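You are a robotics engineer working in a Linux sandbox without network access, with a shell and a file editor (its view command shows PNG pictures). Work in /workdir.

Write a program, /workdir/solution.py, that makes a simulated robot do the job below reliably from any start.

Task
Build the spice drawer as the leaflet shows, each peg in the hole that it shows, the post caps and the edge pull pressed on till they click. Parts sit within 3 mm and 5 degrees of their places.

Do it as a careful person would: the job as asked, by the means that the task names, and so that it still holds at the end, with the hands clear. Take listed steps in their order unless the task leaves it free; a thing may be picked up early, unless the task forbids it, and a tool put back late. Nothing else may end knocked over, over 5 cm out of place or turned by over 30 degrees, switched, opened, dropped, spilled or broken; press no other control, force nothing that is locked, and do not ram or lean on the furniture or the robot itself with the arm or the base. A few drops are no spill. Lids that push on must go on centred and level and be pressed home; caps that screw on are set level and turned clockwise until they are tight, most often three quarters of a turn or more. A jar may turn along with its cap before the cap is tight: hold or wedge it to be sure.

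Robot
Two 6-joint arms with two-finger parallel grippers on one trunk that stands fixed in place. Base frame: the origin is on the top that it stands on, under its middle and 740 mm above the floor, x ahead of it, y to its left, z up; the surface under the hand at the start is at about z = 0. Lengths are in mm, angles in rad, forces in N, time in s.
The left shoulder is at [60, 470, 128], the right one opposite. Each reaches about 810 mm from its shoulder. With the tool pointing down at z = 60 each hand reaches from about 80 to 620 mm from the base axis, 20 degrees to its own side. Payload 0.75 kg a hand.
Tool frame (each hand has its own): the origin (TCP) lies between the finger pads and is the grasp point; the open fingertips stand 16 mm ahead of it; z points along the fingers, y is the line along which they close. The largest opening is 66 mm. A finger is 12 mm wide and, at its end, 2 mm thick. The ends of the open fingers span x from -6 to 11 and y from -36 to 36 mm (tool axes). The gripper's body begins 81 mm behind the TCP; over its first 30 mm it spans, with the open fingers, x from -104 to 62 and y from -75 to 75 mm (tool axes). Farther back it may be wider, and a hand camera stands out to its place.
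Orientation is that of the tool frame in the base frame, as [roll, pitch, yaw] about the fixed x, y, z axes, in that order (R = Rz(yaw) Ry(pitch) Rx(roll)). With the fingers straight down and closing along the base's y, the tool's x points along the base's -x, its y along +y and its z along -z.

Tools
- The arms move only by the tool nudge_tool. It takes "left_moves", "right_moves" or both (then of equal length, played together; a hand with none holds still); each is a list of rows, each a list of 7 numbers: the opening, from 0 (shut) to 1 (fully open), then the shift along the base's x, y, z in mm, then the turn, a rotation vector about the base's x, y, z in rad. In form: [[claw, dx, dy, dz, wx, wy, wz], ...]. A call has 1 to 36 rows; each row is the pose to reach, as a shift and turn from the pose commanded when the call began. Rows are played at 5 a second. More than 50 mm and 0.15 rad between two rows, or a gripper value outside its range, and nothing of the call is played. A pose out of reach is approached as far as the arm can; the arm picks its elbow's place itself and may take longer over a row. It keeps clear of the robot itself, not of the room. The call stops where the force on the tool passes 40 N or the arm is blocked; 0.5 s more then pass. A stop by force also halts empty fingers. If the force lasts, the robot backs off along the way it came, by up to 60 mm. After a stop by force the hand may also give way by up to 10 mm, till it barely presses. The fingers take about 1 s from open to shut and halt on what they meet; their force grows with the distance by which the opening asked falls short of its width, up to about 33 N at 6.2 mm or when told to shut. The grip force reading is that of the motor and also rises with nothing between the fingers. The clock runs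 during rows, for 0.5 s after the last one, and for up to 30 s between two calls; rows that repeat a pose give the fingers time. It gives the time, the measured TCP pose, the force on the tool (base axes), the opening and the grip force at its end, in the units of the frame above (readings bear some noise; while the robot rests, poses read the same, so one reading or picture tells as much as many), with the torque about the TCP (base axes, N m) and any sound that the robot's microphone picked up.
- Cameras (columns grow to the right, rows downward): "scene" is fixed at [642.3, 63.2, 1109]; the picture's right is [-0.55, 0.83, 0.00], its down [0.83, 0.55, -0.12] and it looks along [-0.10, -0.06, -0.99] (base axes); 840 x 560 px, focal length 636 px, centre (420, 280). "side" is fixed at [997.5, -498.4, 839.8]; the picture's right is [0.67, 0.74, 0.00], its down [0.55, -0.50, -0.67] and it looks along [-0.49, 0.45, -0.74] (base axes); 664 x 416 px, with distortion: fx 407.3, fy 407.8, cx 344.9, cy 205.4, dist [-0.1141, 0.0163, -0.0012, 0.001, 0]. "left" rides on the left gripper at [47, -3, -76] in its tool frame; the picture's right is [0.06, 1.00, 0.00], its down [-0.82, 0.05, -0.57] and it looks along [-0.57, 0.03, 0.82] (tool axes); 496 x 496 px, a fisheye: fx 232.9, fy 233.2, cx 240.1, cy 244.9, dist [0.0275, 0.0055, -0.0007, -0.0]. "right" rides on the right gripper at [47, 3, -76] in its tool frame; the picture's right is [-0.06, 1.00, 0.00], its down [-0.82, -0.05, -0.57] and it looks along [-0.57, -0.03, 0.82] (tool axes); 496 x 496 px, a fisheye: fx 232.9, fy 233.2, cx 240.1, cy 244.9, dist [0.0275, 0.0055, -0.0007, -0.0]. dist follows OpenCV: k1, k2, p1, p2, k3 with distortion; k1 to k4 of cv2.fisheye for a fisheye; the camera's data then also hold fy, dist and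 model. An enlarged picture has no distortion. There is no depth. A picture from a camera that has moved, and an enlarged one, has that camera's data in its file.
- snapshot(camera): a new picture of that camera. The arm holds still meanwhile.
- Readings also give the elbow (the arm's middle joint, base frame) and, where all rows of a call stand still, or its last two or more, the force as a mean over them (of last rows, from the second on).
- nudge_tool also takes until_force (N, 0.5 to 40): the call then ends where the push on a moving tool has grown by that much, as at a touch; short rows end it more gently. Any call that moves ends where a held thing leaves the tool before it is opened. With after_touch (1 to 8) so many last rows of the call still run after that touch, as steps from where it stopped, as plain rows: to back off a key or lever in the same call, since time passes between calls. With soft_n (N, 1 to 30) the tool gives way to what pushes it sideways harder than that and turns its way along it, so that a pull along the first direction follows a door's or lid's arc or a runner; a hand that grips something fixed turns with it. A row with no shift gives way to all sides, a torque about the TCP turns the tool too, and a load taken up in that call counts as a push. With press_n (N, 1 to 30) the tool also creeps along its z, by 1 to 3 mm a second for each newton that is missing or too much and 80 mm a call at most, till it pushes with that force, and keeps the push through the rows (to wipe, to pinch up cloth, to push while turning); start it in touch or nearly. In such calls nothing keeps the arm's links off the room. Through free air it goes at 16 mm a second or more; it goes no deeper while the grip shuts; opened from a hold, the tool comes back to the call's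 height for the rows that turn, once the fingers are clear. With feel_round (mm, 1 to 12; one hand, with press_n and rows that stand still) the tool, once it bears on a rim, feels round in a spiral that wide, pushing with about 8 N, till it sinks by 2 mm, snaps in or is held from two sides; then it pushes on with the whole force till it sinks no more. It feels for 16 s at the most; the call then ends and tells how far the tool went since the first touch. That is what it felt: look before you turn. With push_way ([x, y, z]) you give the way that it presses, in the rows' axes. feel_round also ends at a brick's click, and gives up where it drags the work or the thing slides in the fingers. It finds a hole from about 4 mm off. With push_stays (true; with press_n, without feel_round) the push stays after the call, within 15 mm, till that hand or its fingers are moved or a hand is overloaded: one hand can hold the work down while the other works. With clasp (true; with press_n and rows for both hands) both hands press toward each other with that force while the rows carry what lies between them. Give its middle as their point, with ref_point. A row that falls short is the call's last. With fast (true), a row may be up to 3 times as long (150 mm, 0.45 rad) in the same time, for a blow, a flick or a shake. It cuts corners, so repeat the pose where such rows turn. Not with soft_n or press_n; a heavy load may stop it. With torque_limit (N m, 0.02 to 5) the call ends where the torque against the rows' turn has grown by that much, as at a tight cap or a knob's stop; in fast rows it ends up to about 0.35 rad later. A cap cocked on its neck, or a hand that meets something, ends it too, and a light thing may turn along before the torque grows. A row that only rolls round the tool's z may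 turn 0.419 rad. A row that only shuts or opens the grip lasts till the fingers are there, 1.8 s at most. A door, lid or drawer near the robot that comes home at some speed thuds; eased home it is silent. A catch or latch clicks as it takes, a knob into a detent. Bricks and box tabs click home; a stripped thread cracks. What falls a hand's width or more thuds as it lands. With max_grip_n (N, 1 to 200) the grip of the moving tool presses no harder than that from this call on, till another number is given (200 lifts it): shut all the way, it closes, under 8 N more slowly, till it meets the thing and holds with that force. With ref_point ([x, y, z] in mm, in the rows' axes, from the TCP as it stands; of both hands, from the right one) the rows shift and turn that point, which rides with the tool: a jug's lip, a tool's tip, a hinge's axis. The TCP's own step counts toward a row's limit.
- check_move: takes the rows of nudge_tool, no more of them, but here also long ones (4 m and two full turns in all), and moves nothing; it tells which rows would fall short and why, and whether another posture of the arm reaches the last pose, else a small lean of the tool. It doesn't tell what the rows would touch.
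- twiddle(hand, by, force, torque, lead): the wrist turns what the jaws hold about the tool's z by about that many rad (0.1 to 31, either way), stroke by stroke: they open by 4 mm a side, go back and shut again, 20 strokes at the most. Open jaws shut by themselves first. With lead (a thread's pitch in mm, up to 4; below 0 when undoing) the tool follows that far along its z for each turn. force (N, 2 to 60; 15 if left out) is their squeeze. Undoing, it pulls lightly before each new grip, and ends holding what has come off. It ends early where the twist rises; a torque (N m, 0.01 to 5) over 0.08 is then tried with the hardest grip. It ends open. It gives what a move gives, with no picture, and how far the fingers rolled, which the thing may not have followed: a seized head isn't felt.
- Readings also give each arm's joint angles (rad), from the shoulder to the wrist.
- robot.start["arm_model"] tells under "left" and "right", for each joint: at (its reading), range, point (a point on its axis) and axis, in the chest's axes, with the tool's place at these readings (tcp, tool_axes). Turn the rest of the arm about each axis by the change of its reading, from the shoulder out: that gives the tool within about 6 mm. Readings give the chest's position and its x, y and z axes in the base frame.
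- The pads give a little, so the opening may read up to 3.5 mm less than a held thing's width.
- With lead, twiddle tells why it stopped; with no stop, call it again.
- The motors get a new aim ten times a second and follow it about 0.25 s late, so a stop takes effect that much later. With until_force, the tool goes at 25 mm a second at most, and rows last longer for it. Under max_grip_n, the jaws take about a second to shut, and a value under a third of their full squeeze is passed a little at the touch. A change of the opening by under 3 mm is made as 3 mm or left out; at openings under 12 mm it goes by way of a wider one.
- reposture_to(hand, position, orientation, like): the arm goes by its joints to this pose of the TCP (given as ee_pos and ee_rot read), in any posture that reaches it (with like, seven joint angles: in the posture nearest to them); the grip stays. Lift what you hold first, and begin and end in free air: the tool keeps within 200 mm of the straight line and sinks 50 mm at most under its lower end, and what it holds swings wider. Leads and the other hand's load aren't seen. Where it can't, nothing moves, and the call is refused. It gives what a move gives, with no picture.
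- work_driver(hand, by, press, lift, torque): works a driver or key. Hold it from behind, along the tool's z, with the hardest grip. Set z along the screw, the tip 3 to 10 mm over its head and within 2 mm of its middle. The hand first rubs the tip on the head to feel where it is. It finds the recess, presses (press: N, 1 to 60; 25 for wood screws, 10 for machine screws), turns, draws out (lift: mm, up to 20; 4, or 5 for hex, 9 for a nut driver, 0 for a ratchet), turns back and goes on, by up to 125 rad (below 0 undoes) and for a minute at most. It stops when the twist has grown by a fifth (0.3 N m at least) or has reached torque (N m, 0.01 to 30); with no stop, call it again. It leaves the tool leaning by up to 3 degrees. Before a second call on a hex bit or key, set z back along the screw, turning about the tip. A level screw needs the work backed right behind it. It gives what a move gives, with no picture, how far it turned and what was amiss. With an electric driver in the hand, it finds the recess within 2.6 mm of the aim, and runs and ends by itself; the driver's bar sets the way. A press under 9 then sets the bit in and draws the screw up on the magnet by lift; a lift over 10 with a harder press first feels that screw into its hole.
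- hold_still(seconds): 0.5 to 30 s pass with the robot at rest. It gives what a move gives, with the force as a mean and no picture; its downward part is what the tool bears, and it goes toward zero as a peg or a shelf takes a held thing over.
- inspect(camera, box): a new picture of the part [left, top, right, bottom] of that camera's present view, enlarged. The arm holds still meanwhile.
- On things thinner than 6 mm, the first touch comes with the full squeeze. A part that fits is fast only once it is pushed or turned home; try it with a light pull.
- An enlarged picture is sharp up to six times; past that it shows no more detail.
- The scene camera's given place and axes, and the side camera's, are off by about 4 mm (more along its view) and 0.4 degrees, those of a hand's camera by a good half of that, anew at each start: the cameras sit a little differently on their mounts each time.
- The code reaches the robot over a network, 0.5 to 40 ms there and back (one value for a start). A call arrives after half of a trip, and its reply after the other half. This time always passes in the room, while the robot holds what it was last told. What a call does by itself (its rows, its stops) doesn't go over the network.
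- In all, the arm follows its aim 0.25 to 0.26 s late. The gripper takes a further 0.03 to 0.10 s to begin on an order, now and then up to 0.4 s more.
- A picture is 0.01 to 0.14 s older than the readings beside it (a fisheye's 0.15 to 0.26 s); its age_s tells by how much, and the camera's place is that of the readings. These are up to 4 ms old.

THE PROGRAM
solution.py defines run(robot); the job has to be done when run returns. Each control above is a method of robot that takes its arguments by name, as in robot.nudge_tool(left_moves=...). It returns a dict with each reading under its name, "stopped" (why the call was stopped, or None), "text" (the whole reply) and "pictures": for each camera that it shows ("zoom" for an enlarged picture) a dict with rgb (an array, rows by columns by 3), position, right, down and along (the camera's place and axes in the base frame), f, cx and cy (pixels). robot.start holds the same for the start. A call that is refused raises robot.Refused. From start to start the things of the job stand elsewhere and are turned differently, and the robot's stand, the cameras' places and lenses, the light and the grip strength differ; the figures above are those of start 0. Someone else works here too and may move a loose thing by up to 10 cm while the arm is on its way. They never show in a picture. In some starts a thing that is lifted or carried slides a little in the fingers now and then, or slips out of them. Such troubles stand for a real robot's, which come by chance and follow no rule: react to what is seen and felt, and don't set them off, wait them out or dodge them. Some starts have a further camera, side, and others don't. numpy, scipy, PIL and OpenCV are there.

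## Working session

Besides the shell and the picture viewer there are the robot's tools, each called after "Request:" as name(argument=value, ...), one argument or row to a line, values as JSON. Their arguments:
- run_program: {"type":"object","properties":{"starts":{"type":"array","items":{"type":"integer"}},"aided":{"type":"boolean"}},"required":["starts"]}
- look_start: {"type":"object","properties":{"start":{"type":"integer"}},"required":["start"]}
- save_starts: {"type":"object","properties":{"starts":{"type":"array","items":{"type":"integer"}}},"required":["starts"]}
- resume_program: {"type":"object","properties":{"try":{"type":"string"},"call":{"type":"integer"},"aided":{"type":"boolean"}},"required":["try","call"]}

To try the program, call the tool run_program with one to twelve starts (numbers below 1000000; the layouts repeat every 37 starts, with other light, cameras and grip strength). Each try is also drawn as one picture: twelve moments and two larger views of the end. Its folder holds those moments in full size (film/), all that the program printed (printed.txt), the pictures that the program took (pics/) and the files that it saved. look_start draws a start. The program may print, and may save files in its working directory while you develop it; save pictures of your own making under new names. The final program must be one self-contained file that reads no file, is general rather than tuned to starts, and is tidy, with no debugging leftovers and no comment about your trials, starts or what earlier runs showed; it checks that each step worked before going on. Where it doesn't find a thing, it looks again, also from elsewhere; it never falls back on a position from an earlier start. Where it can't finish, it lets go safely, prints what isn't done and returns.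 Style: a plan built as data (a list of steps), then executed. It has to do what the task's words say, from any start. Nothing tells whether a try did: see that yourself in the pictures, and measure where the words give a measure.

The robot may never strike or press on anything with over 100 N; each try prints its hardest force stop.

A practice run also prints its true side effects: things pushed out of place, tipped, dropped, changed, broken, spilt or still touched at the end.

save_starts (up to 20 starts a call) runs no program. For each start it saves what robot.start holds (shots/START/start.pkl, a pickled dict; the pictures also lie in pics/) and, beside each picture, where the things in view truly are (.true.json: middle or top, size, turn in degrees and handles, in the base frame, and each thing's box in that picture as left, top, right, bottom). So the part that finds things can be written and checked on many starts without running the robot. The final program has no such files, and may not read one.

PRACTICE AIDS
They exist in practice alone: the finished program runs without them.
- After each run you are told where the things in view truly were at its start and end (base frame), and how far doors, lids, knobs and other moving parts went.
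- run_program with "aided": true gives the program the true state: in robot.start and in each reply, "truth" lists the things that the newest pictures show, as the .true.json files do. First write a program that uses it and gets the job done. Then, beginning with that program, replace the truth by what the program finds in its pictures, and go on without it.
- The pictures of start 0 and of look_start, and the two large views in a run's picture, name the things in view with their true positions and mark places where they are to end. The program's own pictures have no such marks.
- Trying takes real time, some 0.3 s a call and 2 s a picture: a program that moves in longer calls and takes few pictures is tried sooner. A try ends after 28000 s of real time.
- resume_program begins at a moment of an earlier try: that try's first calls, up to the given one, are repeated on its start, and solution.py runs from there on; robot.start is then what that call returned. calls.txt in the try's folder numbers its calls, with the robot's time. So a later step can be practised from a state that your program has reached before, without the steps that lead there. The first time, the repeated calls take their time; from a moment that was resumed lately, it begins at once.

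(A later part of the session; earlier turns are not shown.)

```bash
cd /workdir; cat src/geo.py src/cam.py src/shapes.py src/kinds.py
```

```text
import itertools
from dataclasses import dataclass

import cv2
import numpy as np
from scipy.spatial.transform import Rotation

# ---------------------------------------------------------------- poses (4 x 4 matrices; most helpers also take stacks)

UP = np.array([0.0, 0.0, 1.0])
DEG = np.pi / 180
SAME = np.eye(4)


def norm(v):
    return np.linalg.norm(v, axis=-1)


def unit(v):
    return np.asarray(v, float) / max(norm(v), 1e-9)


def ramp(value, low, high):
    return np.clip((value - low) / (high - low), 0, 1)


def turn(vector):
    return cv2.Rodrigues(np.asarray(vector, float))[0]


def turn_vector(R):
    return Rotation.from_matrix(R).as_rotvec()


def pose(p=(0, 0, 0), R=np.eye(3)):
    T = np.zeros(np.broadcast_shapes(np.shape(p)[:-1], np.shape(R)[:-2]) + (4, 4))
    T[..., :3, :3], T[..., :3, 3], T[..., 3, 3] = R, p, 1
    return T


def about(axis, angle):
    i, j = (axis + 1) % 3, (axis + 2) % 3
    T = np.tile(SAME, np.shape(angle) + (1, 1))
    T[..., i, i] = T[..., j, j] = np.cos(angle)
    T[..., j, i], T[..., i, j] = np.sin(angle), -np.sin(angle)
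    return T


def rot_x(angle):
    return about(0, angle)


def rot_y(angle):
    return about(1, angle)


def rot_z(angle):
    return about(2, angle)


def at(x, y, z=0.0, degrees=0.0):
    return pose((x, y, z)) @ rot_z(degrees * DEG)


def inv(T):
    R = np.swapaxes(T[..., :3, :3], -1, -2)
    return pose(-(R @ T[..., :3, 3:])[..., 0], R)


def squared_up(T):
    u, _, vt = np.linalg.svd(T[:3, :3])
    return pose(T[:3, 3], u @ vt)


def apply(T, points):
    return np.asarray(points, float) @ T[:3, :3].T + T[:3, 3]


def shifted(T, d):
    return pose(T[..., :3, 3] + d, T[..., :3, :3])


def turned_about(T, point, vector):
    return pose(point) @ pose(R=turn(vector)) @ pose(-np.asarray(point)) @ T


def small_pose(d):
    return pose(d[:3], turn(d[3:]))


def as_vector(T):
    return np.r_[T[:3, 3], turn_vector(T[:3, :3])]


def yaw_of(T):
    return np.arctan2(T[1, 0], T[0, 0])


def gap(A, B):
    """Distance and angle between two poses."""
    return norm(A[:3, 3] - B[:3, 3]), norm(turn_vector(A[:3, :3].T @ B[:3, :3]))


def blend(A, B, s):
    w = turn_vector(B[:3, :3] @ A[:3, :3].T)
    return pose(A[:3, 3] + s * (B[:3, 3] - A[:3, 3]), turn(s * w) @ A[:3, :3])


def tool_pose(point, heading, pitch):
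    """The tool at a point, leaning from straight down by pitch so that it points along heading."""
    return pose(point) @ rot_z(heading) @ rot_y(np.pi - np.asarray(pitch))


# ---------------------------------------------------------------- arm kinematics

SIDE = {"left": 1, "right": -1}
SHOULDER = {hand: np.array([60.0, 470.0 * side, 128.0]) for hand, side in SIDE.items()}
UPPER_ARM, FOREARM, HAND_LENGTH, ELBOW_SET = np.hypot(300, 59.55), 300.0, 199.7, np.arctan2(59.55, 300)
JOINT_LOW = np.array([-3.0, -1.75, 0.25, -3.0, 0.05, -3.0])
JOINT_HIGH = np.array([3.0, 1.2, 3.05, 3.0, 2.15, 3.0])


def arm_frames(shoulder, q):
    """The frames of the six joints; the last is that of the tool."""
    waist = pose(shoulder) @ rot_z(q[..., 0])
    upper = waist @ rot_y(q[..., 1] + ELBOW_SET)
    elbow = upper @ at(0, 0, UPPER_ARM) @ rot_y(q[..., 2] - ELBOW_SET)
    fore = elbow @ at(0, 0, FOREARM) @ rot_z(q[..., 3])
    wrist = fore @ rot_y(q[..., 4])
    return waist, upper, elbow, fore, wrist, wrist @ at(0, 0, HAND_LENGTH) @ rot_z(q[..., 5])


def forward(shoulder, q):
    return arm_frames(shoulder, q)[-1]


def joints(shoulder, T):
    """Joint angles for a tool pose, with the wrist bent downward; a pose too far away gives the straight arm."""
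    d = T[..., :3, 3] - HAND_LENGTH * T[..., :3, 2] - shoulder
    waist = np.arctan2(d[..., 1], d[..., 0])
    bend = np.arccos(np.clip((norm(d) ** 2 - UPPER_ARM ** 2 - FOREARM ** 2) / (2 * UPPER_ARM * FOREARM), -1, 1))
    upper = np.arctan2(norm(d[..., :2]), d[..., 2]) - np.arctan2(FOREARM * np.sin(bend), UPPER_ARM + FOREARM * np.cos(bend))
    W = rot_y(-upper - bend) @ rot_z(-waist) @ T
    return np.stack([waist, upper - ELBOW_SET, bend + ELBOW_SET, np.arctan2(W[..., 1, 2], W[..., 0, 2]),
                     np.arccos(np.clip(W[..., 2, 2], -1, 1)), np.arctan2(W[..., 2, 1], -W[..., 2, 0])], -1)


def awkwardness(q):
    """Grows as a posture nears the straight arm, the straight wrist or a joint's stop; infinite where it is of no use."""
    room = np.stack([q[..., 2] - 0.6, 2.95 - q[..., 2], 1.15 - q[..., 1], q[..., 1] + 1.5, q[..., 4] - 0.3, 2.07 - q[..., 4],
                     (2.4 - np.abs(q[..., 3])) / 3, 2.9 - np.abs(q[..., 5]), 1.9 - np.abs(q[..., 0])], -1)
    cost = (ramp(room, np.array([0.5, 0.3, 0.2, 0.3, 0.5, 0.2, 0.5, 0.3, 0.3]), 0) ** 2 * [4, 2, 1, 1, 2, 1, 2, 1, 1]).sum(-1)
    return np.where(room.min(-1) > 0, cost, np.inf)


def jacobian(q):
    """Shift and turn of the tool, in base axes, for each joint."""
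    frames = arm_frames(np.zeros(3), q)
    tip = frames[-1][:3, 3]
    axes = [F[:3, k] for F, k in zip(frames, (2, 1, 1, 2, 1, 2))]
    return np.array([np.r_[np.cross(a, tip - F[:3, 3]), a] for a, F in zip(axes, frames)]).T


# ---------------------------------------------------------------- pictures

class View:
    """One picture with its lens; T is the pose given for the named camera (x right, y down, z ahead)."""

    def __init__(self, camera, picture):
        self.camera = camera
        self.rgb = np.ascontiguousarray(picture["rgb"][..., :3])
        self.f, self.cx, self.cy = picture["f"], picture["cx"], picture["cy"]
        self.fy = picture.get("fy", self.f)
        self.fisheye = picture.get("model") == "fisheye"
        self.dist = np.asarray(picture["dist"], float) if "dist" in picture else None
        self.T = squared_up(pose(picture["position"], np.array([picture[k] for k in ("right", "down", "along")], float).T))
        self.height, self.width = self.rgb.shape[:2]
        self.cache = {}

    def project(self, X):
        """Pixel indices of points given in the camera's frame."""
        X = np.asarray(X, float)
        if self.fisheye:
            r = np.maximum(np.hypot(X[..., 0], X[..., 1]), 1e-9)
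            a = np.arctan2(r, X[..., 2])
            k = self.dist
            s = a * (1 + a ** 2 * (k[0] + a ** 2 * (k[1] + a ** 2 * (k[2] + a ** 2 * k[3])))) / r
            x, y = X[..., 0] * s, X[..., 1] * s
        else:
            z = np.maximum(X[..., 2], 1e-3)
            x, y = X[..., 0] / z, X[..., 1] / z
            if self.dist is not None:
                k1, k2, p1, p2, k3 = self.dist
                r2 = np.minimum(x * x + y * y, 2.0)
                s = 1 + r2 * (k1 + r2 * (k2 + r2 * k3))
                x, y = x * s + 2 * p1 * x * y + p2 * (r2 + 2 * x * x), y * s + p1 * (r2 + 2 * y * y) + 2 * p2 * x * y
        return np.stack([self.f * x + self.cx - 0.5, self.fy * y + self.cy - 0.5], -1)

    def rays(self, uv):
        """Directions, in the camera's frame, of pixel indices."""
        uv = np.asarray(uv, float)
        x, y = (uv[..., 0] + 0.5 - self.cx) / self.f, (uv[..., 1] + 0.5 - self.cy) / self.fy
        if not self.fisheye:
            return np.stack([x, y, np.ones_like(x)], -1)
        r = np.maximum(np.hypot(x, y), 1e-9)
        a, k = r.copy(), self.dist
        for _ in range(6):
            a = r / (1 + a ** 2 * (k[0] + a ** 2 * (k[1] + a ** 2 * (k[2] + a ** 2 * k[3]))))
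        return np.stack([x / r * np.sin(a), y / r * np.sin(a), np.cos(a)], -1)

    def inside(self, uv, margin=0):
        ok = ((uv[..., 0] >= margin) & (uv[..., 0] <= self.width - 1 - margin)
              & (uv[..., 1] >= margin) & (uv[..., 1] <= self.height - 1 - margin))
        if self.fisheye:
            ok &= np.hypot(uv[..., 0] - self.cx, uv[..., 1] - self.cy) < 1.04 * self.f - margin
        return ok

    def smooth(self, sigma):
        """The picture blurred, on a scale on which steps in dark and in light parts weigh alike."""
        if sigma not in self.cache:
            self.cache[sigma] = cv2.GaussianBlur(np.log(self.rgb.astype(np.float32) + 25), (0, 0), sigma)
        return self.cache[sigma]

    @property
    def tint(self):
        """Red and blue against green, and lightness, all as logarithms."""
        if "tint" not in self.cache:
            light = np.log(cv2.GaussianBlur(self.rgb, (0, 0), 0.8).astype(np.float32) + 4)
            self.cache["tint"] = np.stack([light[..., 0] - light[..., 1], light[..., 2] - light[..., 1], light[..., 1]], -1)
        return self.cache["tint"]

    def on_level(self, camera, uv, z):
        """The point at height z that a pixel shows."""
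        ray = camera[:3, :3] @ self.rays(uv)
        return camera[:3, 3] + ray * (z - camera[2, 3]) / min(ray[2], -1e-6)

    def box_round(self, camera, points, most=6.0):
        """The box to enlarge so as to see the points."""
        uv = self.project(apply(inv(camera), points))
        size = np.array([self.width, self.height], float)
        half = size / 2 * np.clip(1.15 * (np.ptp(uv, axis=0) / size).max(), 1 / most, 1)
        middle = np.clip((uv.min(0) + uv.max(0)) / 2, half, size - half)
        return np.r_[middle - half, middle + half]


def sample(image, uv):
    """Values of an image at pixel indices of any shape."""
    flat = np.asarray(uv, np.float32).reshape(-1, 2)
    count = len(flat)
    flat = np.vstack([flat, np.zeros((-count % 512 or (512 if count == 0 else 0), 2), np.float32)]).reshape(-1, 512, 2)
    out = cv2.remap(image, flat, None, cv2.INTER_LINEAR, borderMode=cv2.BORDER_REPLICATE)
    return out.reshape((-1,) + image.shape[2:])[:count].reshape(np.shape(uv)[:-1] + image.shape[2:])


def plan_view(view, camera, frame, xs, ys, z=0.0):
    """The plane at height z of a frame as a map: rows follow xs, columns follow ys."""
    grid = np.stack(np.broadcast_arrays(xs[:, None], ys[None, :], z), -1)
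    uv = view.project(apply(inv(camera) @ frame, grid))
    return sample(view.rgb, uv), view.inside(uv)


# ---------------------------------------------------------------- shapes

def box(x0, x1, y0, y1, z0, z1):
    return [[min(x0, x1), min(y0, y1), min(z0, z1)], [max(x0, x1), max(y0, y1), max(z0, z1)]]


def square(half, z0, z1, x=0.0, y=0.0):
    return box(x - half, x + half, y - half, y + half, z0, z1)


def corners_of(b):
    return np.array([(x, y, z) for x in np.array(b)[:, 0] for y in np.array(b)[:, 1] for z in np.array(b)[:, 2]])


def around(point, size):
    return np.asarray(point) + corners_of(square(size, -size, size))


class Blocks:
    """Boxes in space, for clearance: their poses (in a stack of n, or stacks of such) and half sizes."""

    def __init__(self, T, half):
        self.T, self.half = T, half

    @classmethod
    def of(cls, boxes, margin=0.0):
        boxes = np.array(boxes, float).reshape(-1, 2, 3)
        return cls(pose(boxes.mean(1)), (boxes[:, 1] - boxes[:, 0]) / 2 + margin)

    @classmethod
    def joined(cls, parts):
        return cls(np.concatenate([p.T for p in parts], -3), np.concatenate([p.half for p in parts]))

    def at(self, T, margin=0.0):
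        return Blocks(T[..., None, :, :] @ self.T, self.half + margin)

    def clearance(self, fixed, most=10.0):
        """For each stack, the least distance to the fixed blocks (a lower bound, counted up to most)."""
        stacks = self.T.reshape((-1, len(self.half), 4, 4))
        least, back, radius = np.full(len(stacks), most), inv(fixed.T), norm(self.half)
        for first in range(0, len(stacks), 200):
            T = stacks[first:first + 200]
            centres = (T[..., :, 3].reshape(-1, 4) @ back[:, :3].reshape(-1, 4).T).reshape(len(T), len(radius), -1, 3)
            k, i, j = np.nonzero(norm(np.maximum(np.abs(centres) - fixed.half, 0)) < radius[:, None] + most)
            R, t, a, b = back[j, :3, :3] @ T[k, i, :3, :3], centres[k, i, j], fixed.half[j], self.half[i]
            A, one, two = np.abs(R), [1, 2, 0], [2, 0, 1]
            faces = np.maximum((np.abs(t) - a - (A * b[:, None]).sum(2)).max(1),
                               (np.abs((R * t[..., None]).sum(1)) - b - (A * a[..., None]).sum(1)).max(1))
            edges = (np.abs(t[:, two, None] * R[:, one] - t[:, one, None] * R[:, two]) - a[:, one, None] * A[:, two]
                     - a[:, two, None] * A[:, one] - b[:, None, one] * A[..., two] - b[:, None, two] * A[..., one] - 1e-3)
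            np.minimum.at(least, first + k, np.maximum(faces, (edges / np.sqrt(1 + 1e-9 - R ** 2)).max((1, 2))))
        return least.reshape(self.T.shape[:-3])


@dataclass
class Edges:
    """Points on edges: their directions and spacing, and how far from the sharp corner a rounded edge shows."""
    points: np.ndarray
    directions: np.ndarray
    spacing: np.ndarray
    inset: np.ndarray


class Shape:
    """A solid of boxes, each with its edges rounded by a radius, and of upright rods (radius, z0, z1),
    with round (x, y, z, r) and square (x, y, z, half) holes. Edges below floor are left out."""

    def __init__(self, boxes=(), rods=(), round_holes=(), square_holes=(), rounding=0.0, spacing=1.0, floor=-np.inf):
        self.boxes, self.rods = np.array(boxes, float).reshape(-1, 2, 3), list(rods)
        self.spacing, self.floor = spacing, floor
        lines = list(self._box_edges(np.broadcast_to(rounding, len(self.boxes))))
        for x, y, z, r in list(round_holes) + [(0, 0, z, r) for r, z0, z1 in rods for z in (z0, z1)]:
            a = np.arange(0, 2 * np.pi, min(spacing / r, 0.4))
            lines.append((np.c_[x + r * np.cos(a), y + r * np.sin(a), z + 0 * a], np.c_[np.cos(a), np.sin(a), 0 * a], UP, 0.0))
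        for (x, y, z, h), R in itertools.product(square_holes, rot_z(np.arange(4) * np.pi / 2)[:, :3, :3]):
            t = np.linspace(-0.8 * h, 0.8 * h, max(5, int(2 * h / spacing)))
            lines.append((np.c_[t, h + 0 * t, 0 * t] @ R.T + [x, y, z], -R[:, 1], UP, 0.0))
        rows = np.vstack([np.hstack([np.broadcast_to(column, line[0].shape) for column in line]) for line in lines])
        rows = rows[rows[:, 2] > floor].reshape(-1, 4, 3)
        self.points, self.faces, self.rounding = rows[:, 0], rows[:, 1:3], rows[:, 3]
        self.directions = np.cross(rows[:, 1], rows[:, 2])
        solids = np.array(list(self.boxes) + [square(r, z0, z1) for r, z0, z1 in rods])
        self.blocks, self.bounds = Blocks.of(solids), np.array([solids.min((0, 1)), solids.max((0, 1))])
        ring = np.exp(1j * np.arange(12) * np.pi / 6)
        self.hulls = [corners_of(b) for b in self.boxes]
        self.hulls += [np.array([(r * p.real, r * p.imag, z) for p in ring for z in (z0, z1)]) for r, z0, z1 in rods]
        self.corners, self.middle = np.vstack(self.hulls), self.bounds.mean(0)
        self.weight = 7e-6 * np.prod(2 * self.blocks.half, 1).sum()

    def contains(self, P):
        inside = ((P[:, None] > self.boxes[:, 0]) & (P[:, None] < self.boxes[:, 1])).all(2).any(1)
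        for r, z0, z1 in self.rods:
            inside |= (np.hypot(P[:, 0], P[:, 1]) < r) & (P[:, 2] > z0) & (P[:, 2] < z1)
        return inside

    def _box_edges(self, roundings):
        """For each edge of each box: its points that stand out, the normals of its two faces, and its radius."""
        E = np.eye(3)
        for (corners, radius), k, a, b in itertools.product(zip(self.boxes, roundings), range(3), (0, 1), (0, 1)):
            i, j = (k + 1) % 3, (k + 2) % 3
            count = max(1, int((corners[1, k] - corners[0, k]) / self.spacing))
            t = corners[0, k] + (np.arange(count) + 0.5) / count * (corners[1, k] - corners[0, k])
            P = t[:, None] * E[k] + corners[a, i] * E[i] + corners[b, j] * E[j]
            filled = sum(self.contains(P + 0.02 * (s * E[i] + u * E[j])).astype(int) for s in (-1, 1) for u in (-1, 1))
            yield P[filled == 1], (2 * a - 1) * E[i], (2 * b - 1) * E[j], radius

    def edges(self, eye):
        """The edges, and the rods' outlines, as seen from eye."""
        facing = np.einsum("nkj,nj->nk", self.faces, eye - self.points)
        mix = np.where((facing > 0).all(1, keepdims=True), 1.0, np.abs(facing[:, ::-1]) + 1e-9)
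        inset = self.rounding * np.einsum("nk,nkj->nj", mix / norm(mix)[:, None] - 1, self.faces)
        P, D = [self.points], [self.directions]
        for r, z0, z1 in self.rods:
            z = np.arange(max(z0, self.floor) + 0.5, z1, self.spacing)
            spread = np.arccos(min(1.0, r / max(np.hypot(eye[0], eye[1]), 1e-6)))
            for a in np.arctan2(eye[1], eye[0]) + np.array([-spread, spread]):
                P.append(np.c_[r * np.cos(a) + 0 * z, r * np.sin(a) + 0 * z, z])
                D.append(np.tile(UP, (len(z), 1)))
        P, D = np.vstack(P), np.vstack(D)
        return Edges(P, D, np.full(len(P), self.spacing), np.vstack([inset, np.zeros((len(P) - len(inset), 3))]))

    def hides(self, eye, P):
        """Which points the shape hides from eye; a box with the eye inside it hides nothing."""
        d = P - eye
        d[np.abs(d) < 1e-9] = 1e-9
        hidden = np.zeros(len(P), bool)

        def crosses(boxes, d):
            a, b = (boxes[None, :, 0] + 0.03 - eye) / d[:, None], (boxes[None, :, 1] - 0.03 - eye) / d[:, None]
            return (np.maximum(np.minimum(a, b).max(2), 0) < np.minimum(np.maximum(a, b).min(2), 1)).any(1)

        near = crosses(self.bounds[None], d)
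        d = d[near]
        if len(d):
            hit = crosses(self.boxes[((eye < self.boxes[:, 0]) | (eye > self.boxes[:, 1])).any(1)], d)
            for r, z0, z1 in self.rods:
                a, b = (d[:, :2] ** 2).sum(1), d[:, :2] @ eye[:2]
                root = np.sqrt(np.maximum(b * b - a * (eye[:2] @ eye[:2] - (r - 0.05) ** 2), 0))
                s, u = (z0 + 0.03 - eye[2]) / d[:, 2], (z1 - 0.03 - eye[2]) / d[:, 2]
                hit |= np.maximum((-b - root) / a, np.maximum(np.minimum(s, u), 0)) < np.minimum((-b + root) / a, np.minimum(np.maximum(s, u), 1))
            hidden[near] = hit
        return hidden


class Group:
    """Shapes that move as one, each at its pose in the group's frame."""

    def __init__(self, members):
        self.members = [(shape, T, inv(T)) for shape, T in members]
        self.hulls = [apply(T, hull) for shape, T in members for hull in shape.hulls]
        self.corners = np.vstack(self.hulls)
        self.middle = (self.corners.min(0) + self.corners.max(0)) / 2

    def edges(self, eye):
        parts = [(T, shape.edges(apply(back, eye))) for shape, T, back in self.members]
        columns = zip(*[(apply(T, e.points), e.directions @ T[:3, :3].T, e.spacing, e.inset @ T[:3, :3].T) for T, e in parts])
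        return Edges(*map(np.concatenate, columns))

    def hides(self, eye, P):
        return np.any([shape.hides(apply(back, eye), apply(back, P)) for shape, _, back in self.members], 0)


class Lines:
    """Straight edges that hide nothing."""

    def __init__(self, segments):
        self.points = np.vstack([np.linspace(a, b, int(norm(np.subtract(b, a)) / 0.5)) for a, b in segments])
        self.directions = np.vstack([np.tile(unit(np.subtract(b, a)), (int(norm(np.subtract(b, a)) / 0.5), 1)) for a, b in segments])

    def edges(self, eye):
        return Edges(self.points, self.directions, np.full(len(self.points), 0.5), 0 * self.points)

    def hides(self, eye, P):
        return np.zeros(len(P), bool)


def panel(length, height, ribs=()):
    return Shape([box(-length / 2, length / 2, -3, 3, 0, height)] + rib_pairs(ribs, 3))


def rib_pairs(places, face):
    return [box(x + d - 2, x + d + 2, face, face + 5, 0.5, RIB_HEIGHT) for x in places for d in (-5.5, 5.5)]


RIB_HEIGHT, POST_HEIGHT, NOTCH_HEIGHT = 52.0, 80.0, 67.5
BOARD_TOP, TRAY_TOP, RACK_TOP = 22.0, 19.0, 9.0
SOCKETS = [(x, y) for x in (-108, 108) for y in (-128, 128)]
HOLES = [(x, y) for x in (-66, -22, 22, 66) for y in (30, 64, 98)]
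TRAY_ROW = (-81, -27, 27, 81)
RACK_SLOTS = [(-150, 8.7)] + [(x, 3.6) for x in (-100, -50, 0, 50, 100)]

BOTTOM = Shape([box(-120, 120, -140, 140, -14.8, 0)], round_holes=[(x, y, 0, 4.75) for x, y in HOLES],
               square_holes=[(x, y, 0, 6.3) for x, y in SOCKETS])
TRAY = Shape([box(-135, 135, -110, 110, -14, 0)], round_holes=[(-30, y, 0, 4.75) for y in TRAY_ROW],
             square_holes=[(-100, y, 0, 6.3) for y in TRAY_ROW])
RACK = Shape([box(-175, 125, -110, 110, -9, 0)] + [box(x + s * half, x + s * (half + 8), y - 19.6, y + 19.6, 0, 19.6)
                                                    for x, half in RACK_SLOTS for y in (-75, 75) for s in (-1, 1)])
LEAFLET = Shape([box(-3, 0, -210, 210, 0, 300)], spacing=2.0)
PEG = Shape(rods=[(8.9, 0, 53.3), (7.35, 53.3, 55), (4.45, -11.2, 0)], spacing=0.5)
POST = Shape([box(-5, 11, -11, 5, 0, 80), box(-11, -5, -11, -3.5, 0, 80), box(-11, -3.5, 3.5, 11, 0, 80), box(3.5, 11, 5, 11, 0, 80),
              square(5.7, -13.7, 0)], spacing=0.5)
CAP = Shape([square(14.25, 0.03, 4), square(14.25, -8.1, -0.03)], rounding=(1.0, 0.4), spacing=0.5)
PULL = Shape([box(x0, x1, -40, 40, z0, z1) for x0, x1, z0, z1 in [(-11.2, 11.17, 0.03, 2.6), (11.23, 29.4, 0.03, 2.6), (-11.2, -8.5, -9.8, -0.03),
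                                                                  (8.5, 11.2, -9.8, -0.03), (27, 29.4, -6, -0.03)]], rounding=0.5, spacing=0.5)
FRONT = Shape([box(-116.5, 116.5, -8, 8, 0, NOTCH_HEIGHT), box(-116.5, -41, -8, 8, NOTCH_HEIGHT, 70), box(41, 116.5, -8, 8, NOTCH_HEIGHT, 70),
               box(-122.5, 122.5, -3, 3, 0, 65)] + rib_pairs([0], 8))
BACK, RIBBED, PLAIN = panel(245, 70, [0]), panel(205, 70, [-35, 35]), panel(205, 70)
LONG, SHORT = panel(204, 54, [-37.5, 32.5]), panel(121, 54)


# ---------------------------------------------------------------- the hand and the ways to hold each kind of part

FINGER_SLICES = (0, 5, 11, 19, 32, 55, 97)
HAND_BODY = [box(-20, 33, -75, 75, -112, -81), box(36, 64, -18, 18, -100, -74), box(-104, -60, -25, 25, -145, -85),
             box(-30, 35, -40, 40, -225, -112)]
LINKS = [Shape(boxes, spacing=1e3) for boxes in ([square(22, 0, 300), box(-30, 80, -52, 52, 270, 330)],
                                                 [box(-25, 25, -50, 50, -25, 55), box(-20, 20, -27, 27, 55, 200)], [box(-25, 25, -40, 40, -110, 22)])]
HAND_CAMERA = np.array([47.0, 0.0, -76.0])
PAD = np.array([(x, 0, z) for x in (-5, -2.5, 0, 2.5, 5) for z in np.arange(-5, 16, 2.5)])
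PAD_MIDDLE = at(0, 0, 6)
OPEN_FINGERS = Lines([line for s in (-1, 1) for line in [((8, s * 36.6, 15), (14.7, s * 46.2, -14)), ((-4.4, s * 34.3, 14), (-11.8, s * 34.3, -30)),
                                                         ((-3, s * 34.1, 16), (5, s * 32.5, 16))]])


def finger_boxes(opening, closing=None):
    """The two tapering fingers in the tool's frame; with closing, all the room that they sweep as they shut to that width."""
    inner = (opening if closing is None else closing) / 2
    return [box(-6 - 0.145 * far, 6 + 0.3 * far, s * inner, s * (opening / 2 + min(2.5 + 0.33 * far, 26)), 16 - far, 16 - near)
            for s in (-1, 1) for near, far in zip(FINGER_SLICES, FINGER_SLICES[1:])]


def hand_blocks(opening, closing=None, margin=4.0):
    return Blocks.joined([Blocks.of(finger_boxes(opening, closing)), Blocks.of(HAND_BODY, margin)])


def link_poses(shoulder, q):
    _, upper, elbow, fore, _, _ = arm_frames(shoulder, q)
    return upper @ rot_y(-ELBOW_SET), elbow, fore


def link_blocks(shoulder, q):
    return Blocks.joined([shape.blocks.at(T) for shape, T in zip(LINKS, link_poses(shoulder, q))])


@dataclass
class Faces:
    """Two opposite faces to grip: the middle plane (x and z of frame), its outline, and where on it the pads may lie."""
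    frame: np.ndarray
    width: float
    outline: tuple
    xs: tuple
    zs: tuple
    least_cover: float = 0.55
    cost: float = 0.0


class Kind:
    """A kind of thing: its shape and colour, the turns that leave it the same, its grips, the noses that go in first,
    and the ways it can rest on a top."""

    def __init__(self, name, shape, colour=None, faces=(), turns=1, lever=40.0, noses=((0, 0, -15),), rests=(SAME,), margin=0.0):
        self.name, self.shape, self.colour, self.faces, self.lever, self.margin = name, shape, colour, faces, lever, margin
        self.rests = [shifted(R, -UP * apply(R, shape.corners)[:, 2].min()) for R in rests]
        self.long = np.ptp(shape.corners, axis=0).max() > 100
        self.turns, self.noses = rot_z(np.arange(turns) * 2 * np.pi / turns), np.array(noses, float)
        self._grips = None

    def blindness(self):
        """A cost for each grip with which the hand's camera can't see past the fingers to any of the noses."""
        back = inv(self.grips[0])
        rays = self.noses @ back[:, :3, :3].transpose(0, 2, 1) + back[:, None, :3, 3] - HAND_CAMERA
        angle = np.arctan2(-rays[..., 0], rays[..., 2]) / DEG
        return 2 * (ramp(angle, 15, 27) + ramp(angle, -12, -24)).min(1)

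    @property
    def grips(self):
        """Tool poses in the part's frame, with the width of each grip and a cost for its weakness."""
        if self._grips is None:
            self._grips = [np.concatenate(column) for column in zip(*map(self._grips_on, self.faces))]
        return self._grips

    def _grips_on(self, faces):
        x, z, angle, roll = (a.ravel() for a in np.meshgrid(faces.xs, faces.zs, np.arange(-180, 180, 7.5) * DEG, (0, np.pi)))
        G = pose(np.c_[x, 0 * x, z]) @ rot_y(angle) @ rot_z(roll) @ inv(PAD_MIDDLE)
        P = G[:, None, :3, 3] + PAD @ G[:, :3, :3].transpose(0, 2, 1)
        x0, x1, z0, z1 = faces.outline
        cover = ((P[..., 0] > x0) & (P[..., 0] < x1) & (P[..., 2] > z0) & (P[..., 2] < z1)).mean(1)
        G, cover = faces.frame @ G[cover >= faces.least_cover], cover[cover >= faces.least_cover]
        hand = hand_blocks(faces.width + 20, faces.width + 1.6)
        hand.half = hand.half + [2, 0, 0]
        free = hand.at(G).clearance(self.shape.blocks, 1.0) > 0
        off_centre = norm((G @ PAD_MIDDLE)[:, :3, 3] - self.shape.middle)
        return G[free], np.full(free.sum(), faces.width), (faces.cost + 2 * (1 - cover) ** 2 + (off_centre / self.lever) ** 2)[free]


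def panel_kind(name, shape, colour, turns=1, thickness=6.0, more=()):
    length, height = shape.boxes[0, 1, [0, 2]]
    xs = np.arange(-12 * ((length - 14) // 12), length - 13, 12)
    return Kind(name, shape, colour, [Faces(SAME, thickness, (-length, length, 0, height), xs, (height - 20, height - 13, height - 7, 12)), *more],
                turns, lever=60.0, noses=[(-length, 0, 0), (length, 0, 0)], rests=(SAME, LYING, inv(LYING)))


QUARTER, LYING, UPSIDE_DOWN = rot_z(np.pi / 2), rot_x(np.pi / 2), rot_x(np.pi)
PEG_KIND = Kind("peg", PEG, "green", [Faces(SAME, 18, (-9, 9, 0, 55), [0], range(10, 51, 8), 0.7),
                                      Faces(SAME, 18, (-9, 9, 0, 55), (-5, 5), (26, 42), 0.55, 1.5)], turns=24, rests=(SAME, LYING))
POST_KIND = Kind("post", POST, "grey", [Faces(F, 22, (-11, 11, 0, 80), *where) for F in (SAME, QUARTER)
                                        for where in [([0], range(12, 73, 10), 0.8), ((-4, 4), (42, 62), 0.6, 1.5)]],
                 lever=50.0, rests=LYING @ rot_z(np.arange(4) * np.pi / 2))
CAP_KIND = Kind("cap", CAP, "black", [Faces(SAME, 28.5, (-14, 14, -8, 4), np.arange(-16, 17, 2), (2, 4, 6), 0.25)], turns=4, lever=25.0,
                noses=[(0, 0, -25)], rests=(SAME, UPSIDE_DOWN, LYING))
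PULL_KIND = Kind("edge pull", PULL, "brass", [Faces(at(9.1, 0) @ QUARTER, 40.6, (-40, 40, -6, 2.6), range(-32, 33, 8), (0, 2, 4), 0.25)],
                 noses=[(0, -40, -15), (0, 40, -15)], rests=(SAME, UPSIDE_DOWN))
FRONT_KIND = panel_kind("oak front panel", FRONT, "oak", thickness=16.0,
                        more=[Faces(at(0, 10.5) @ QUARTER, 15, (-2.5, 2.5, 0, RIB_HEIGHT), (8.5, 9.5), (27, 35, 43), 0.1)])
BACK_KIND = panel_kind("back panel", BACK, "grey")
RIBBED_KIND = panel_kind("ribbed side panel", RIBBED, "grey")
PLAIN_KIND = panel_kind("plain side panel", PLAIN, "grey", turns=2)
LONG_KIND = panel_kind("long divider", LONG, "yellow")
SHORT_KIND = panel_kind("short divider", SHORT, "yellow", turns=2)
RIBBED_KINDS = (FRONT_KIND, BACK_KIND, RIBBED_KIND, LONG_KIND)
BOTTOM_KIND, TRAY_KIND, RACK_KIND = Kind("drawer bottom", BOTTOM), Kind("tray", TRAY), Kind("rack", RACK)
LEAFLET_KIND = Kind("leaflet", LEAFLET, "grey", margin=8.0)
```

```bash
cd /workdir; cat src/plan.py src/arm.py
```

```text
# ---------------------------------------------------------------- choosing grips and hand-overs

PICK_SPREAD, PASS_SPREAD, RELEASE_SPREAD = 20.0, 17.0, 9.0
STAND_OFF, LIFT, HAND_OVER_COST = 45.0, 32.0, 2.5


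@dataclass
class Grips:
    """Grips of one hand on a part: tool poses in the part's frame, widths and costs."""
    arm: object
    G: np.ndarray
    width: np.ndarray
    cost: np.ndarray

    def __getitem__(self, some):
        return Grips(self.arm, self.G[some], self.width[some], self.cost[some])

    def sample(self, count):
        """The best few and an even spread of the others that can be used."""
        order = np.argsort(self.cost)[:np.isfinite(self.cost).sum()]
        return self[order[np.unique((np.linspace(0, 1, count) ** 1.5 * (len(order) - 1)).astype(int))] if len(order) else order]


@dataclass
class Route:
    """The grips by which a part travels, and its poses where one hand passes it to the next."""
    cost: float
    grips: list
    meetings: list


def reach_cost(arm, tools, rise):
    """The worst awkwardness at a grip, backed off from it, and lifted with the part."""
    return np.max([awkwardness(arm.posture(T)) for T in (tools, tools @ at(0, 0, -STAND_OFF), shifted(tools, UP * rise))], 0)


def tightness(tools, widths, spread, obstacles):
    """A cost for how near the hand comes to the obstacles on its way to a grip; infinite if it touches."""
    room = np.full(len(tools), 8.0)
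    for width, back in itertools.product(np.unique(widths), (0, 0.4, 1)):
        some = (widths == width) & (room > 1)
        if some.any():
            hand = hand_blocks(min(66, width + spread), width).at(tools[some] @ at(0, 0, -back * STAND_OFF))
            room[some] = np.minimum(room[some], hand.clearance(obstacles, 8.0))
    return np.where(room > 1, 1.5 * ramp(room, 8, 1) ** 2, np.inf)


def access_cost(arm, tools, width, rise, spread, obstacles):
    """What it costs a hand to work at each of the tool poses."""
    cost, width = np.full(tools.shape[:-2], np.inf), np.broadcast_to(width, tools.shape[:-2])
    some = tools[..., 2, 2] < 0.1
    cost[some] = reach_cost(arm, tools[some], rise)
    some = np.isfinite(cost)
    cost[some] += tightness(tools[some], width[some], spread, obstacles)
    some = np.isfinite(cost)
    cost[some] += 2 / np.maximum(ramp(link_blocks(arm.shoulder, arm.posture(tools[some])).clearance(obstacles, 20.0), 4, 20), 1e-9) - 2
    return np.where(cost < 50, cost, np.inf)


def grips_at(arm, kind, T, rise, spread, obstacles, extra=0.0):
    """All of a hand's grips on a part at T: one row for each turn that leaves the part the same."""
    G, width, weakness = kind.grips
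    G = kind.turns[:, None] @ G
    return Grips(arm, G, np.broadcast_to(width, G.shape[:2]), access_cost(arm, T @ G, width, rise, spread, obstacles) + weakness + extra)


def meeting_tools(arm):
    """Poses over the middle of the table at which a hand can comfortably hold a part out."""
    grid = np.meshgrid((370, 430, 490), (-70, 0, 70), (200, 250), np.arange(-135, 16, 15) * DEG * arm.side,
                       np.arange(0, 1.7, 0.2), np.arange(-150, 151, 30) * DEG)
    x, y, z, heading, pitch, roll = (a.ravel() for a in grid)
    tools = tool_pose(np.c_[x, y, z], heading, pitch) @ rot_z(roll)
    cost = reach_cost(arm, tools, 0) + (z - 200) / 500
    return tools[cost < 1.2], cost[cost < 1.2]


def fitting_pairs(givers, takers, count):
    """For the cheapest givers' grips, the best of the takers' that can hold the part at the same time: a cost and two indices."""
    depths, radii = np.array([12, 2, -15, -45, -95, -150]), np.array([5, 7, 9, 14, 25, 35])
    spines = [g.G[:, None, :3, 3] + depths[:, None] * g.G[:, None, :3, 2] for g in (givers, takers)]
    cost = givers.cost[:, None] + takers.cost
    for i, j in itertools.product(range(len(depths)), repeat=2):
        cost[norm(spines[0][:, None, i] - spines[1][:, j]) < radii[i] + radii[j]] = np.inf
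    giving, taking = (hand_blocks(g.width.max() + spread, g.width.min(), 3.0) for g, spread in ((givers, RELEASE_SPREAD), (takers, PASS_SPREAD)))
    best, partner = np.full(len(cost), np.inf), np.zeros(len(cost), int)
    for _ in range(40):
        cost[cost >= np.minimum(best[:, None], np.sort(best)[:count][-1])] = np.inf
        a, b = np.unravel_index(np.argsort(cost, None)[:min(800, np.isfinite(cost).sum())], cost.shape)
        if not len(a):
            break
        between = inv(givers.G[a]) @ takers.G[b]
        room = taking.at(between).clearance(giving)
        some = room > 2.5
        for T in (between @ at(0, 0, -30), at(0, 0, 30) @ between):
            room[some] = np.minimum(room[some], taking.at(T[some]).clearance(giving))
        for i, j, total in zip(a, b, np.where(room > 2.5, cost[a, b] + 2 * ramp(room, 10, 2.5) ** 2, np.inf)):
            if total < best[i]:
                best[i], partner[i] = total, j
        cost[a, b] = np.inf
    return [(best[i], i, partner[i]) for i in np.argsort(best)[:count] if np.isfinite(best[i])]


def hand_overs(kind, givers, tails, obstacles, count=30):
    """Routes that begin with one of the givers' grips and go on, by a hand-over, with one of the tails."""
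    if not len(givers.G) or not tails:
        return []
    takers = Grips(givers.arm.other, *map(np.array, zip(*[(r.grips[0].G, r.grips[0].width, r.cost) for r in tails])))
    tools, ease = meeting_tools(givers.arm)
    routes = []
    for cost, i, j in fitting_pairs(givers, takers, count):
        parts = tools @ inv(givers.G[i])
        total = ease + reach_cost(takers.arm, parts @ takers.G[j], 0)
        best = np.argsort(total)[:60:4]
        sides = [Blocks.joined([hand_blocks(g.width + PASS_SPREAD).at(parts[best] @ g.G @ at(0, 0, -back)) for back in (0, STAND_OFF)]
                               + [link_blocks(g.arm.shoulder, g.arm.posture(parts[best] @ g.G))]) for g in (givers[i], takers[j])]
        room = Blocks.joined(sides + [kind.shape.blocks.at(parts[best])]).clearance(obstacles, 25.0)
        best = best[(room >= 25) & np.isfinite(total[best])]
        if len(best):
            routes.append(Route(cost + total[best[0]] + HAND_OVER_COST, [givers[i]] + tails[j].grips, [parts[best[0]]] + tails[j].meetings))
    return routes


def best_route(kind, direct, givers, ends, obstacles, most=3):
    """The cheapest of the direct routes and those with hand-overs from the givers' grips to each arm's ends (as grips_at gives them)."""
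    routes, tails, turns = [Route(np.inf, [], [])] + direct, {}, kind.turns[::max(1, len(kind.turns) // 8)]
    for arm in ends:
        last = Grips(arm, *kind.grips[:2], ends[arm].cost.min(0)).sample(220)
        tails[arm] = [Route(cost, [Grips(arm, T @ G, width, cost)], []) for T in turns for G, width, cost in zip(last.G, last.width, last.cost)]
    for more in reversed(range(most)):
        for grips in givers:
            least = grips.cost.min(initial=np.inf) + min([r.cost for r in tails[grips.arm.other]], default=np.inf) + HAND_OVER_COST
            if least < min(r.cost for r in routes):
                routes += hand_overs(kind, grips, tails[grips.arm.other], obstacles)
        if not more or np.isfinite(min(r.cost for r in routes)):
            break
        tails = {arm: hand_overs(kind, Grips(arm, *kind.grips).sample(120), tails[arm.other], obstacles, 120) for arm in ends}
    return min(routes, key=lambda r: r.cost)


def route_from_rest(kind, T, ends, obstacles, most):
    """The cheapest route for a part that rests at T."""
    direct, givers = [], []
    for arm in ends:
        starts = grips_at(arm, kind, T, LIFT, PICK_SPREAD, obstacles)
        first = starts[starts.cost.argmin(0), np.arange(starts.cost.shape[1])]
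        total = first.cost + ends[arm].cost.min(0)
        direct.append(Route(total.min(), [first[total.argmin()]], []))
        givers.append(first.sample(220))
    return best_route(kind, direct, givers, ends, obstacles, most)


# ---------------------------------------------------------------- the arms

class Trouble(Exception):
    """A move or a check that didn't come out as it should."""


class NoWay(Trouble):
    """No arm can bring a part to its place as things stand."""


class Link:
    """The robot's controls, with the latest readings."""

    def __init__(self, robot):
        self.robot, self.now = robot, dict(robot.start)
        self.lenses = {camera: View(camera, picture) for camera, picture in robot.start["pictures"].items()}

    def call(self, name, **arguments):
        try:
            reply = getattr(self.robot, name)(**arguments)
        except self.robot.Refused as refusal:
            raise Trouble(f"{name} was refused: {refusal}") from None
        self.now.update(reply)
        called(name, arguments, reply)  #dev
        return reply

    def picture(self, camera):
        return View(camera, self.call("snapshot", camera=camera)["pictures"][camera])

    def close_up(self, camera, T, points, most=6.0):
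        """An enlarged picture of the points, from the camera at T."""
        frame = self.lenses[camera].box_round(T, points, most)
        return View(camera, self.call("inspect", camera=camera, box=[int(round(b)) for b in frame])["pictures"]["zoom"])


class Arm:
    """One arm. Poses given to it are true ones: it learns how its readings err, and allows for its joints' sag and friction."""

    ERROR_SPREAD = np.r_[np.array([1.5, 1.0, 1.0, 3, 3, 4]) * DEG, 10, 10, 3, 0.4, 0.4, 0.6, np.full(3, 0.25 * DEG)]
    # In mrad: a joint's sag and friction, as a constant and for each metre of the hand's lever about it.
    SAG = np.array([[0, -6.6, 0, 0, 0, 0], [0, 55.6, 31.1, 132, 95, 0]])
    FRICTION = np.array([[5.2, 0, 7.8, 1.5, 1.4, 4.2], [0, 26.5, 0, 0, 0, 0]])
    STIFFNESS = np.array([43.0, 265.0, 227.0, 78.0, 37.0, 10.0]) * 1e3

    def __init__(self, link, hand):
        self.link, self.hand, self.side, self.base, self.other = link, hand, SIDE[hand], SHOULDER[hand], None
        self.mount = inv(self.read_pose()) @ link.lenses[hand].T
        self.error, self.sightings, self.bias = np.zeros(15), [], SAME
        self.aim, self.meant, self.aim_known = self.read_joints(), self.read_joints(), False
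        self.trim, self.lead, self.push, self.claw = np.zeros(6), np.zeros(6), np.zeros(6), 1.0
        self.load, self.load_width = None, 0.0

    def reading(self, name):
        return self.link.now[f"{self.hand}_{name}"]

    def read_pose(self):
        return pose(self.reading("ee_pos"), Rotation.from_euler("xyz", self.reading("ee_rot")).as_matrix())

    def read_joints(self):
        return joints(self.base, self.read_pose())

    @property
    def width(self):
        return self.reading("width")

    @property
    def holds(self):
        return self.width > self.load_width - 4

    def modelled(self, read, error):
        return forward(self.base + error[6:9], read + error[:6])

    @property
    def shoulder(self):
        return self.base + self.error[6:9]

    def posture(self, T):
        """The true joint angles with the tool at T."""
        return joints(self.shoulder, T)

    @property
    def T(self):
        """Where the tool truly is."""
        return self.bias @ self.modelled(self.read_joints(), self.error)

    @property
    def camera_in_tool(self):
        return self.mount @ small_pose(self.error[9:])

    @property
    def camera(self):
        return self.T @ self.camera_in_tool

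    @property
    def shapes(self):
        """The hand and the links, each with its pose."""
        hand = Shape(finger_boxes(self.width + 1) + HAND_BODY, spacing=1e3)
        return [(hand, self.T), *zip(LINKS, link_poses(self.shoulder, self.read_joints() + self.error[:6]))]

    def joints_for(self, T):
        """What the joints read with the tool truly at T."""
        return self.posture(inv(self.bias) @ T) - self.error[:6]

    def learn(self, camera, spread):
        """Takes in where the camera was seen to be, and fits the errors of the readings anew."""
        floor = np.diag(np.r_[0.5, 0.5, 0.5, np.full(3, 0.12 * DEG)] ** 2)
        self.sightings.append((self.read_joints(), inv(camera), np.linalg.cholesky(np.linalg.inv(spread + floor)).T))
        read, back, weight = (np.array(column) for column in zip(*self.sightings))

        def misses(error):
            D = back @ self.modelled(read, error) @ self.mount @ small_pose(error[9:])
            return np.einsum("nij,nj->ni", weight, np.c_[D[:, :3, 3], turn_vector(D[:, :3, :3])])

        for _ in range(2):
            r = misses(self.error)
            J = np.stack([(misses(self.error + d) - r) * 1e3 for d in np.diag(self.ERROR_SPREAD * 1e-3)], -1)
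            w = 1 / (1 + (r ** 2).sum(1) / 20) if len(r) > 4 else np.ones(len(r))
            H = np.einsum("n,nij,nik->jk", w, J, J) + np.eye(15)
            g = np.einsum("n,nij,ni->j", w, J, r) + self.error / self.ERROR_SPREAD
            self.error = self.error - np.linalg.solve(H, g) * self.ERROR_SPREAD

    def correct(self, camera):
        """Makes up, for moves nearby, what is left between the model and where the camera was seen to be."""
        self.bias = squared_up(camera @ inv(self.modelled(self.read_joints(), self.error) @ self.camera_in_tool))

    def levers(self, q, force, point):
        """The torque in each joint of a force at a point of the tool."""
        return np.r_[force, np.cross(forward(self.base, q)[:3, :3] @ point, force)] @ jacobian(q)

    def slack(self, q):
        """How far weight pulls each joint past its aim, and how far friction lets it stand off from there."""
        lever = self.levers(q, -UP, (0, 0, -130)) / 1000
        sag = (self.SAG[0] + self.SAG[1] * lever) / 1000 + self.trim
        if self.load:
            shape = self.load.kind.shape
            sag += self.levers(q, -UP * shape.weight, apply(self.load.local, shape.middle)) / self.STIFFNESS
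        return sag, (self.FRICTION[0] + self.FRICTION[1] * np.abs(lever)) / 1000

    def rows(self, aims):
        start, poses = forward(self.base, self.aim), forward(self.base, np.array(aims))
        return np.c_[np.full(len(poses), self.claw), poses[:, :3, 3] - start[:3, 3], turn_vector(poses[:, :3, :3] @ start[:3, :3].T)].tolist()

    def lose_aim(self):
        """After a stop the robot takes the place where the arm stands for its aim."""
        self.aim, self.push, self.aim_known = self.read_joints(), np.zeros(6), False
        self.stand()

    def renew_aim(self):
        """In free air, gives the arm an aim that is known again."""
        if not self.aim_known:
            aim = self.read_joints() - self.slack(self.read_joints())[0]
            T = forward(self.base, aim)
            self.link.call("reposture_to", hand=self.hand, position=T[:3, 3].tolist(),
                           orientation=Rotation.from_matrix(T[:3, :3]).as_euler("xyz").tolist())
            self.aim, self.aim_known = aim, True
            self.stand()

    def play(self, aims):
        return play(self.link, {self: aims})

    def aims_along(self, path, forces=(0, 0, 0), point=(0, 0, 0)):
        """Aims that lead each joint along the path by as much as friction holds it back, with a point of the tool pushing, eased in."""
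        aims, before = [], self.push
        for i, (q, force) in enumerate(zip(path, np.broadcast_to(forces, (len(path), 3)))):
            sag, friction = self.slack(q)
            self.push = before + (self.levers(q, force, point) / self.STIFFNESS - before) * min(1, (i + 1) / min(4, len(path)))
            self.lead = np.clip(self.lead + 4 * (q - self.meant), -friction, friction)
            self.meant = q
            aims.append(np.clip(q + self.lead + self.push - sag, JOINT_LOW, JOINT_HIGH))
        return aims

    def line(self, poses, speed):
        """Joint angles, a row apart, along straight lines from where the arm is meant to be through the poses."""
        way = [self.bias @ self.modelled(self.meant, self.error)]
        for goal in poses:
            start = way[-1]
            distance, angle = gap(start, goal)
            count = int(max(1, np.ceil(distance / speed), np.ceil(angle / min(0.12, speed / 150))))
            way += [blend(start, goal, (i + 1) / count) for i in range(count)]
        return self.joints_for(np.array(way[1:]))

    def glide(self, path):
        """Follows joint angles through free air, and trims the sag by where the arm comes to rest."""
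        aims = self.aims_along(path)
        if not self.play(aims + aims[-1:]):
            raise Trouble(f"the {self.hand} arm met something")
        miss = self.read_joints() - self.meant
        missed(self, miss)  #dev
        self.trim = 0.9 * self.trim + 0.2 * np.clip(miss, -0.01, 0.01)
        self.stand()

    def stand(self):
        """Takes the place where the arm stands for the one that is meant."""
        self.meant = self.read_joints()
        sag, friction = self.slack(self.meant)
        self.lead = np.clip(self.aim - self.push + sag - self.meant, -friction, friction)

    def go(self, *poses, speed=25.0):
        self.glide(self.line(poses, speed))

    def swing(self, *postures):
        """Goes through the joint angles, straight in joint space and easing at each."""
        path = [self.meant]
        for q in postures:
            count = int(np.abs((q - path[-1]) * [1, 1, 0.8, 0.6, 0.6, 0.6]).max() / 0.06) + 3
            path += list(path[-1] + (q - path[-1]) * (1 - np.cos(np.linspace(0, np.pi, count + 1)[1:, None])) / 2)
        self.glide(path[1:])

    def bear(self, poses, force, point, speed=3.0):
        """Goes through poses with a point of the tool pushing by a force; says whether it ran to the end."""
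        path = list(self.line(poses, speed))
        return self.play(self.aims_along(path + path[-1:] * max(1, 4 - len(path)), force, point))

    def give(self, point):
        """The matrix that tells how far a point of the tool gives to a force."""
        J = np.array([self.levers(self.meant, axis, point) for axis in np.eye(3)])
        return J / self.STIFFNESS @ J.T

    def slack_aims(self):
        """Aims that take the strain off the arm where it stands."""
        self.stand()
        self.lead = np.zeros(6)
        return self.aims_along([self.meant] * 4)

    def relax(self):
        self.play(self.slack_aims())

    def grip(self, width, rows=1):
        self.claw = min(1.0, width / 66)
        self.play([self.aim] * rows)


def play(link, aims):
    """Sends the arms' joint aims together, a row for each and more where they lie far apart; says whether all were played."""
    arms, steps = list(aims), []
    way = np.array([[arm.aim, *aims[arm]] for arm in arms]).transpose(1, 0, 2)
    for last, aim in zip(way, way[1:]):
        distance, angle = np.max([gap(forward(arm.base, a), forward(arm.base, b)) for arm, a, b in zip(arms, last, aim)], 0)
        steps += list(np.linspace(last, aim, int(max(distance / 42, angle / 0.13)) + 2)[1:])
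    for first in range(0, len(steps), 36):
        batch = dict(zip(arms, np.transpose(steps[first:first + 36], (1, 0, 2))))
        stopped = link.call("nudge_tool", **{arm.hand + "_moves": arm.rows(batch[arm]) for arm in arms})["stopped"]
        for arm in arms:
            arm.aim = batch[arm][-1]
            if stopped:
                arm.lose_aim()
        if stopped:
            return False
    return True
```

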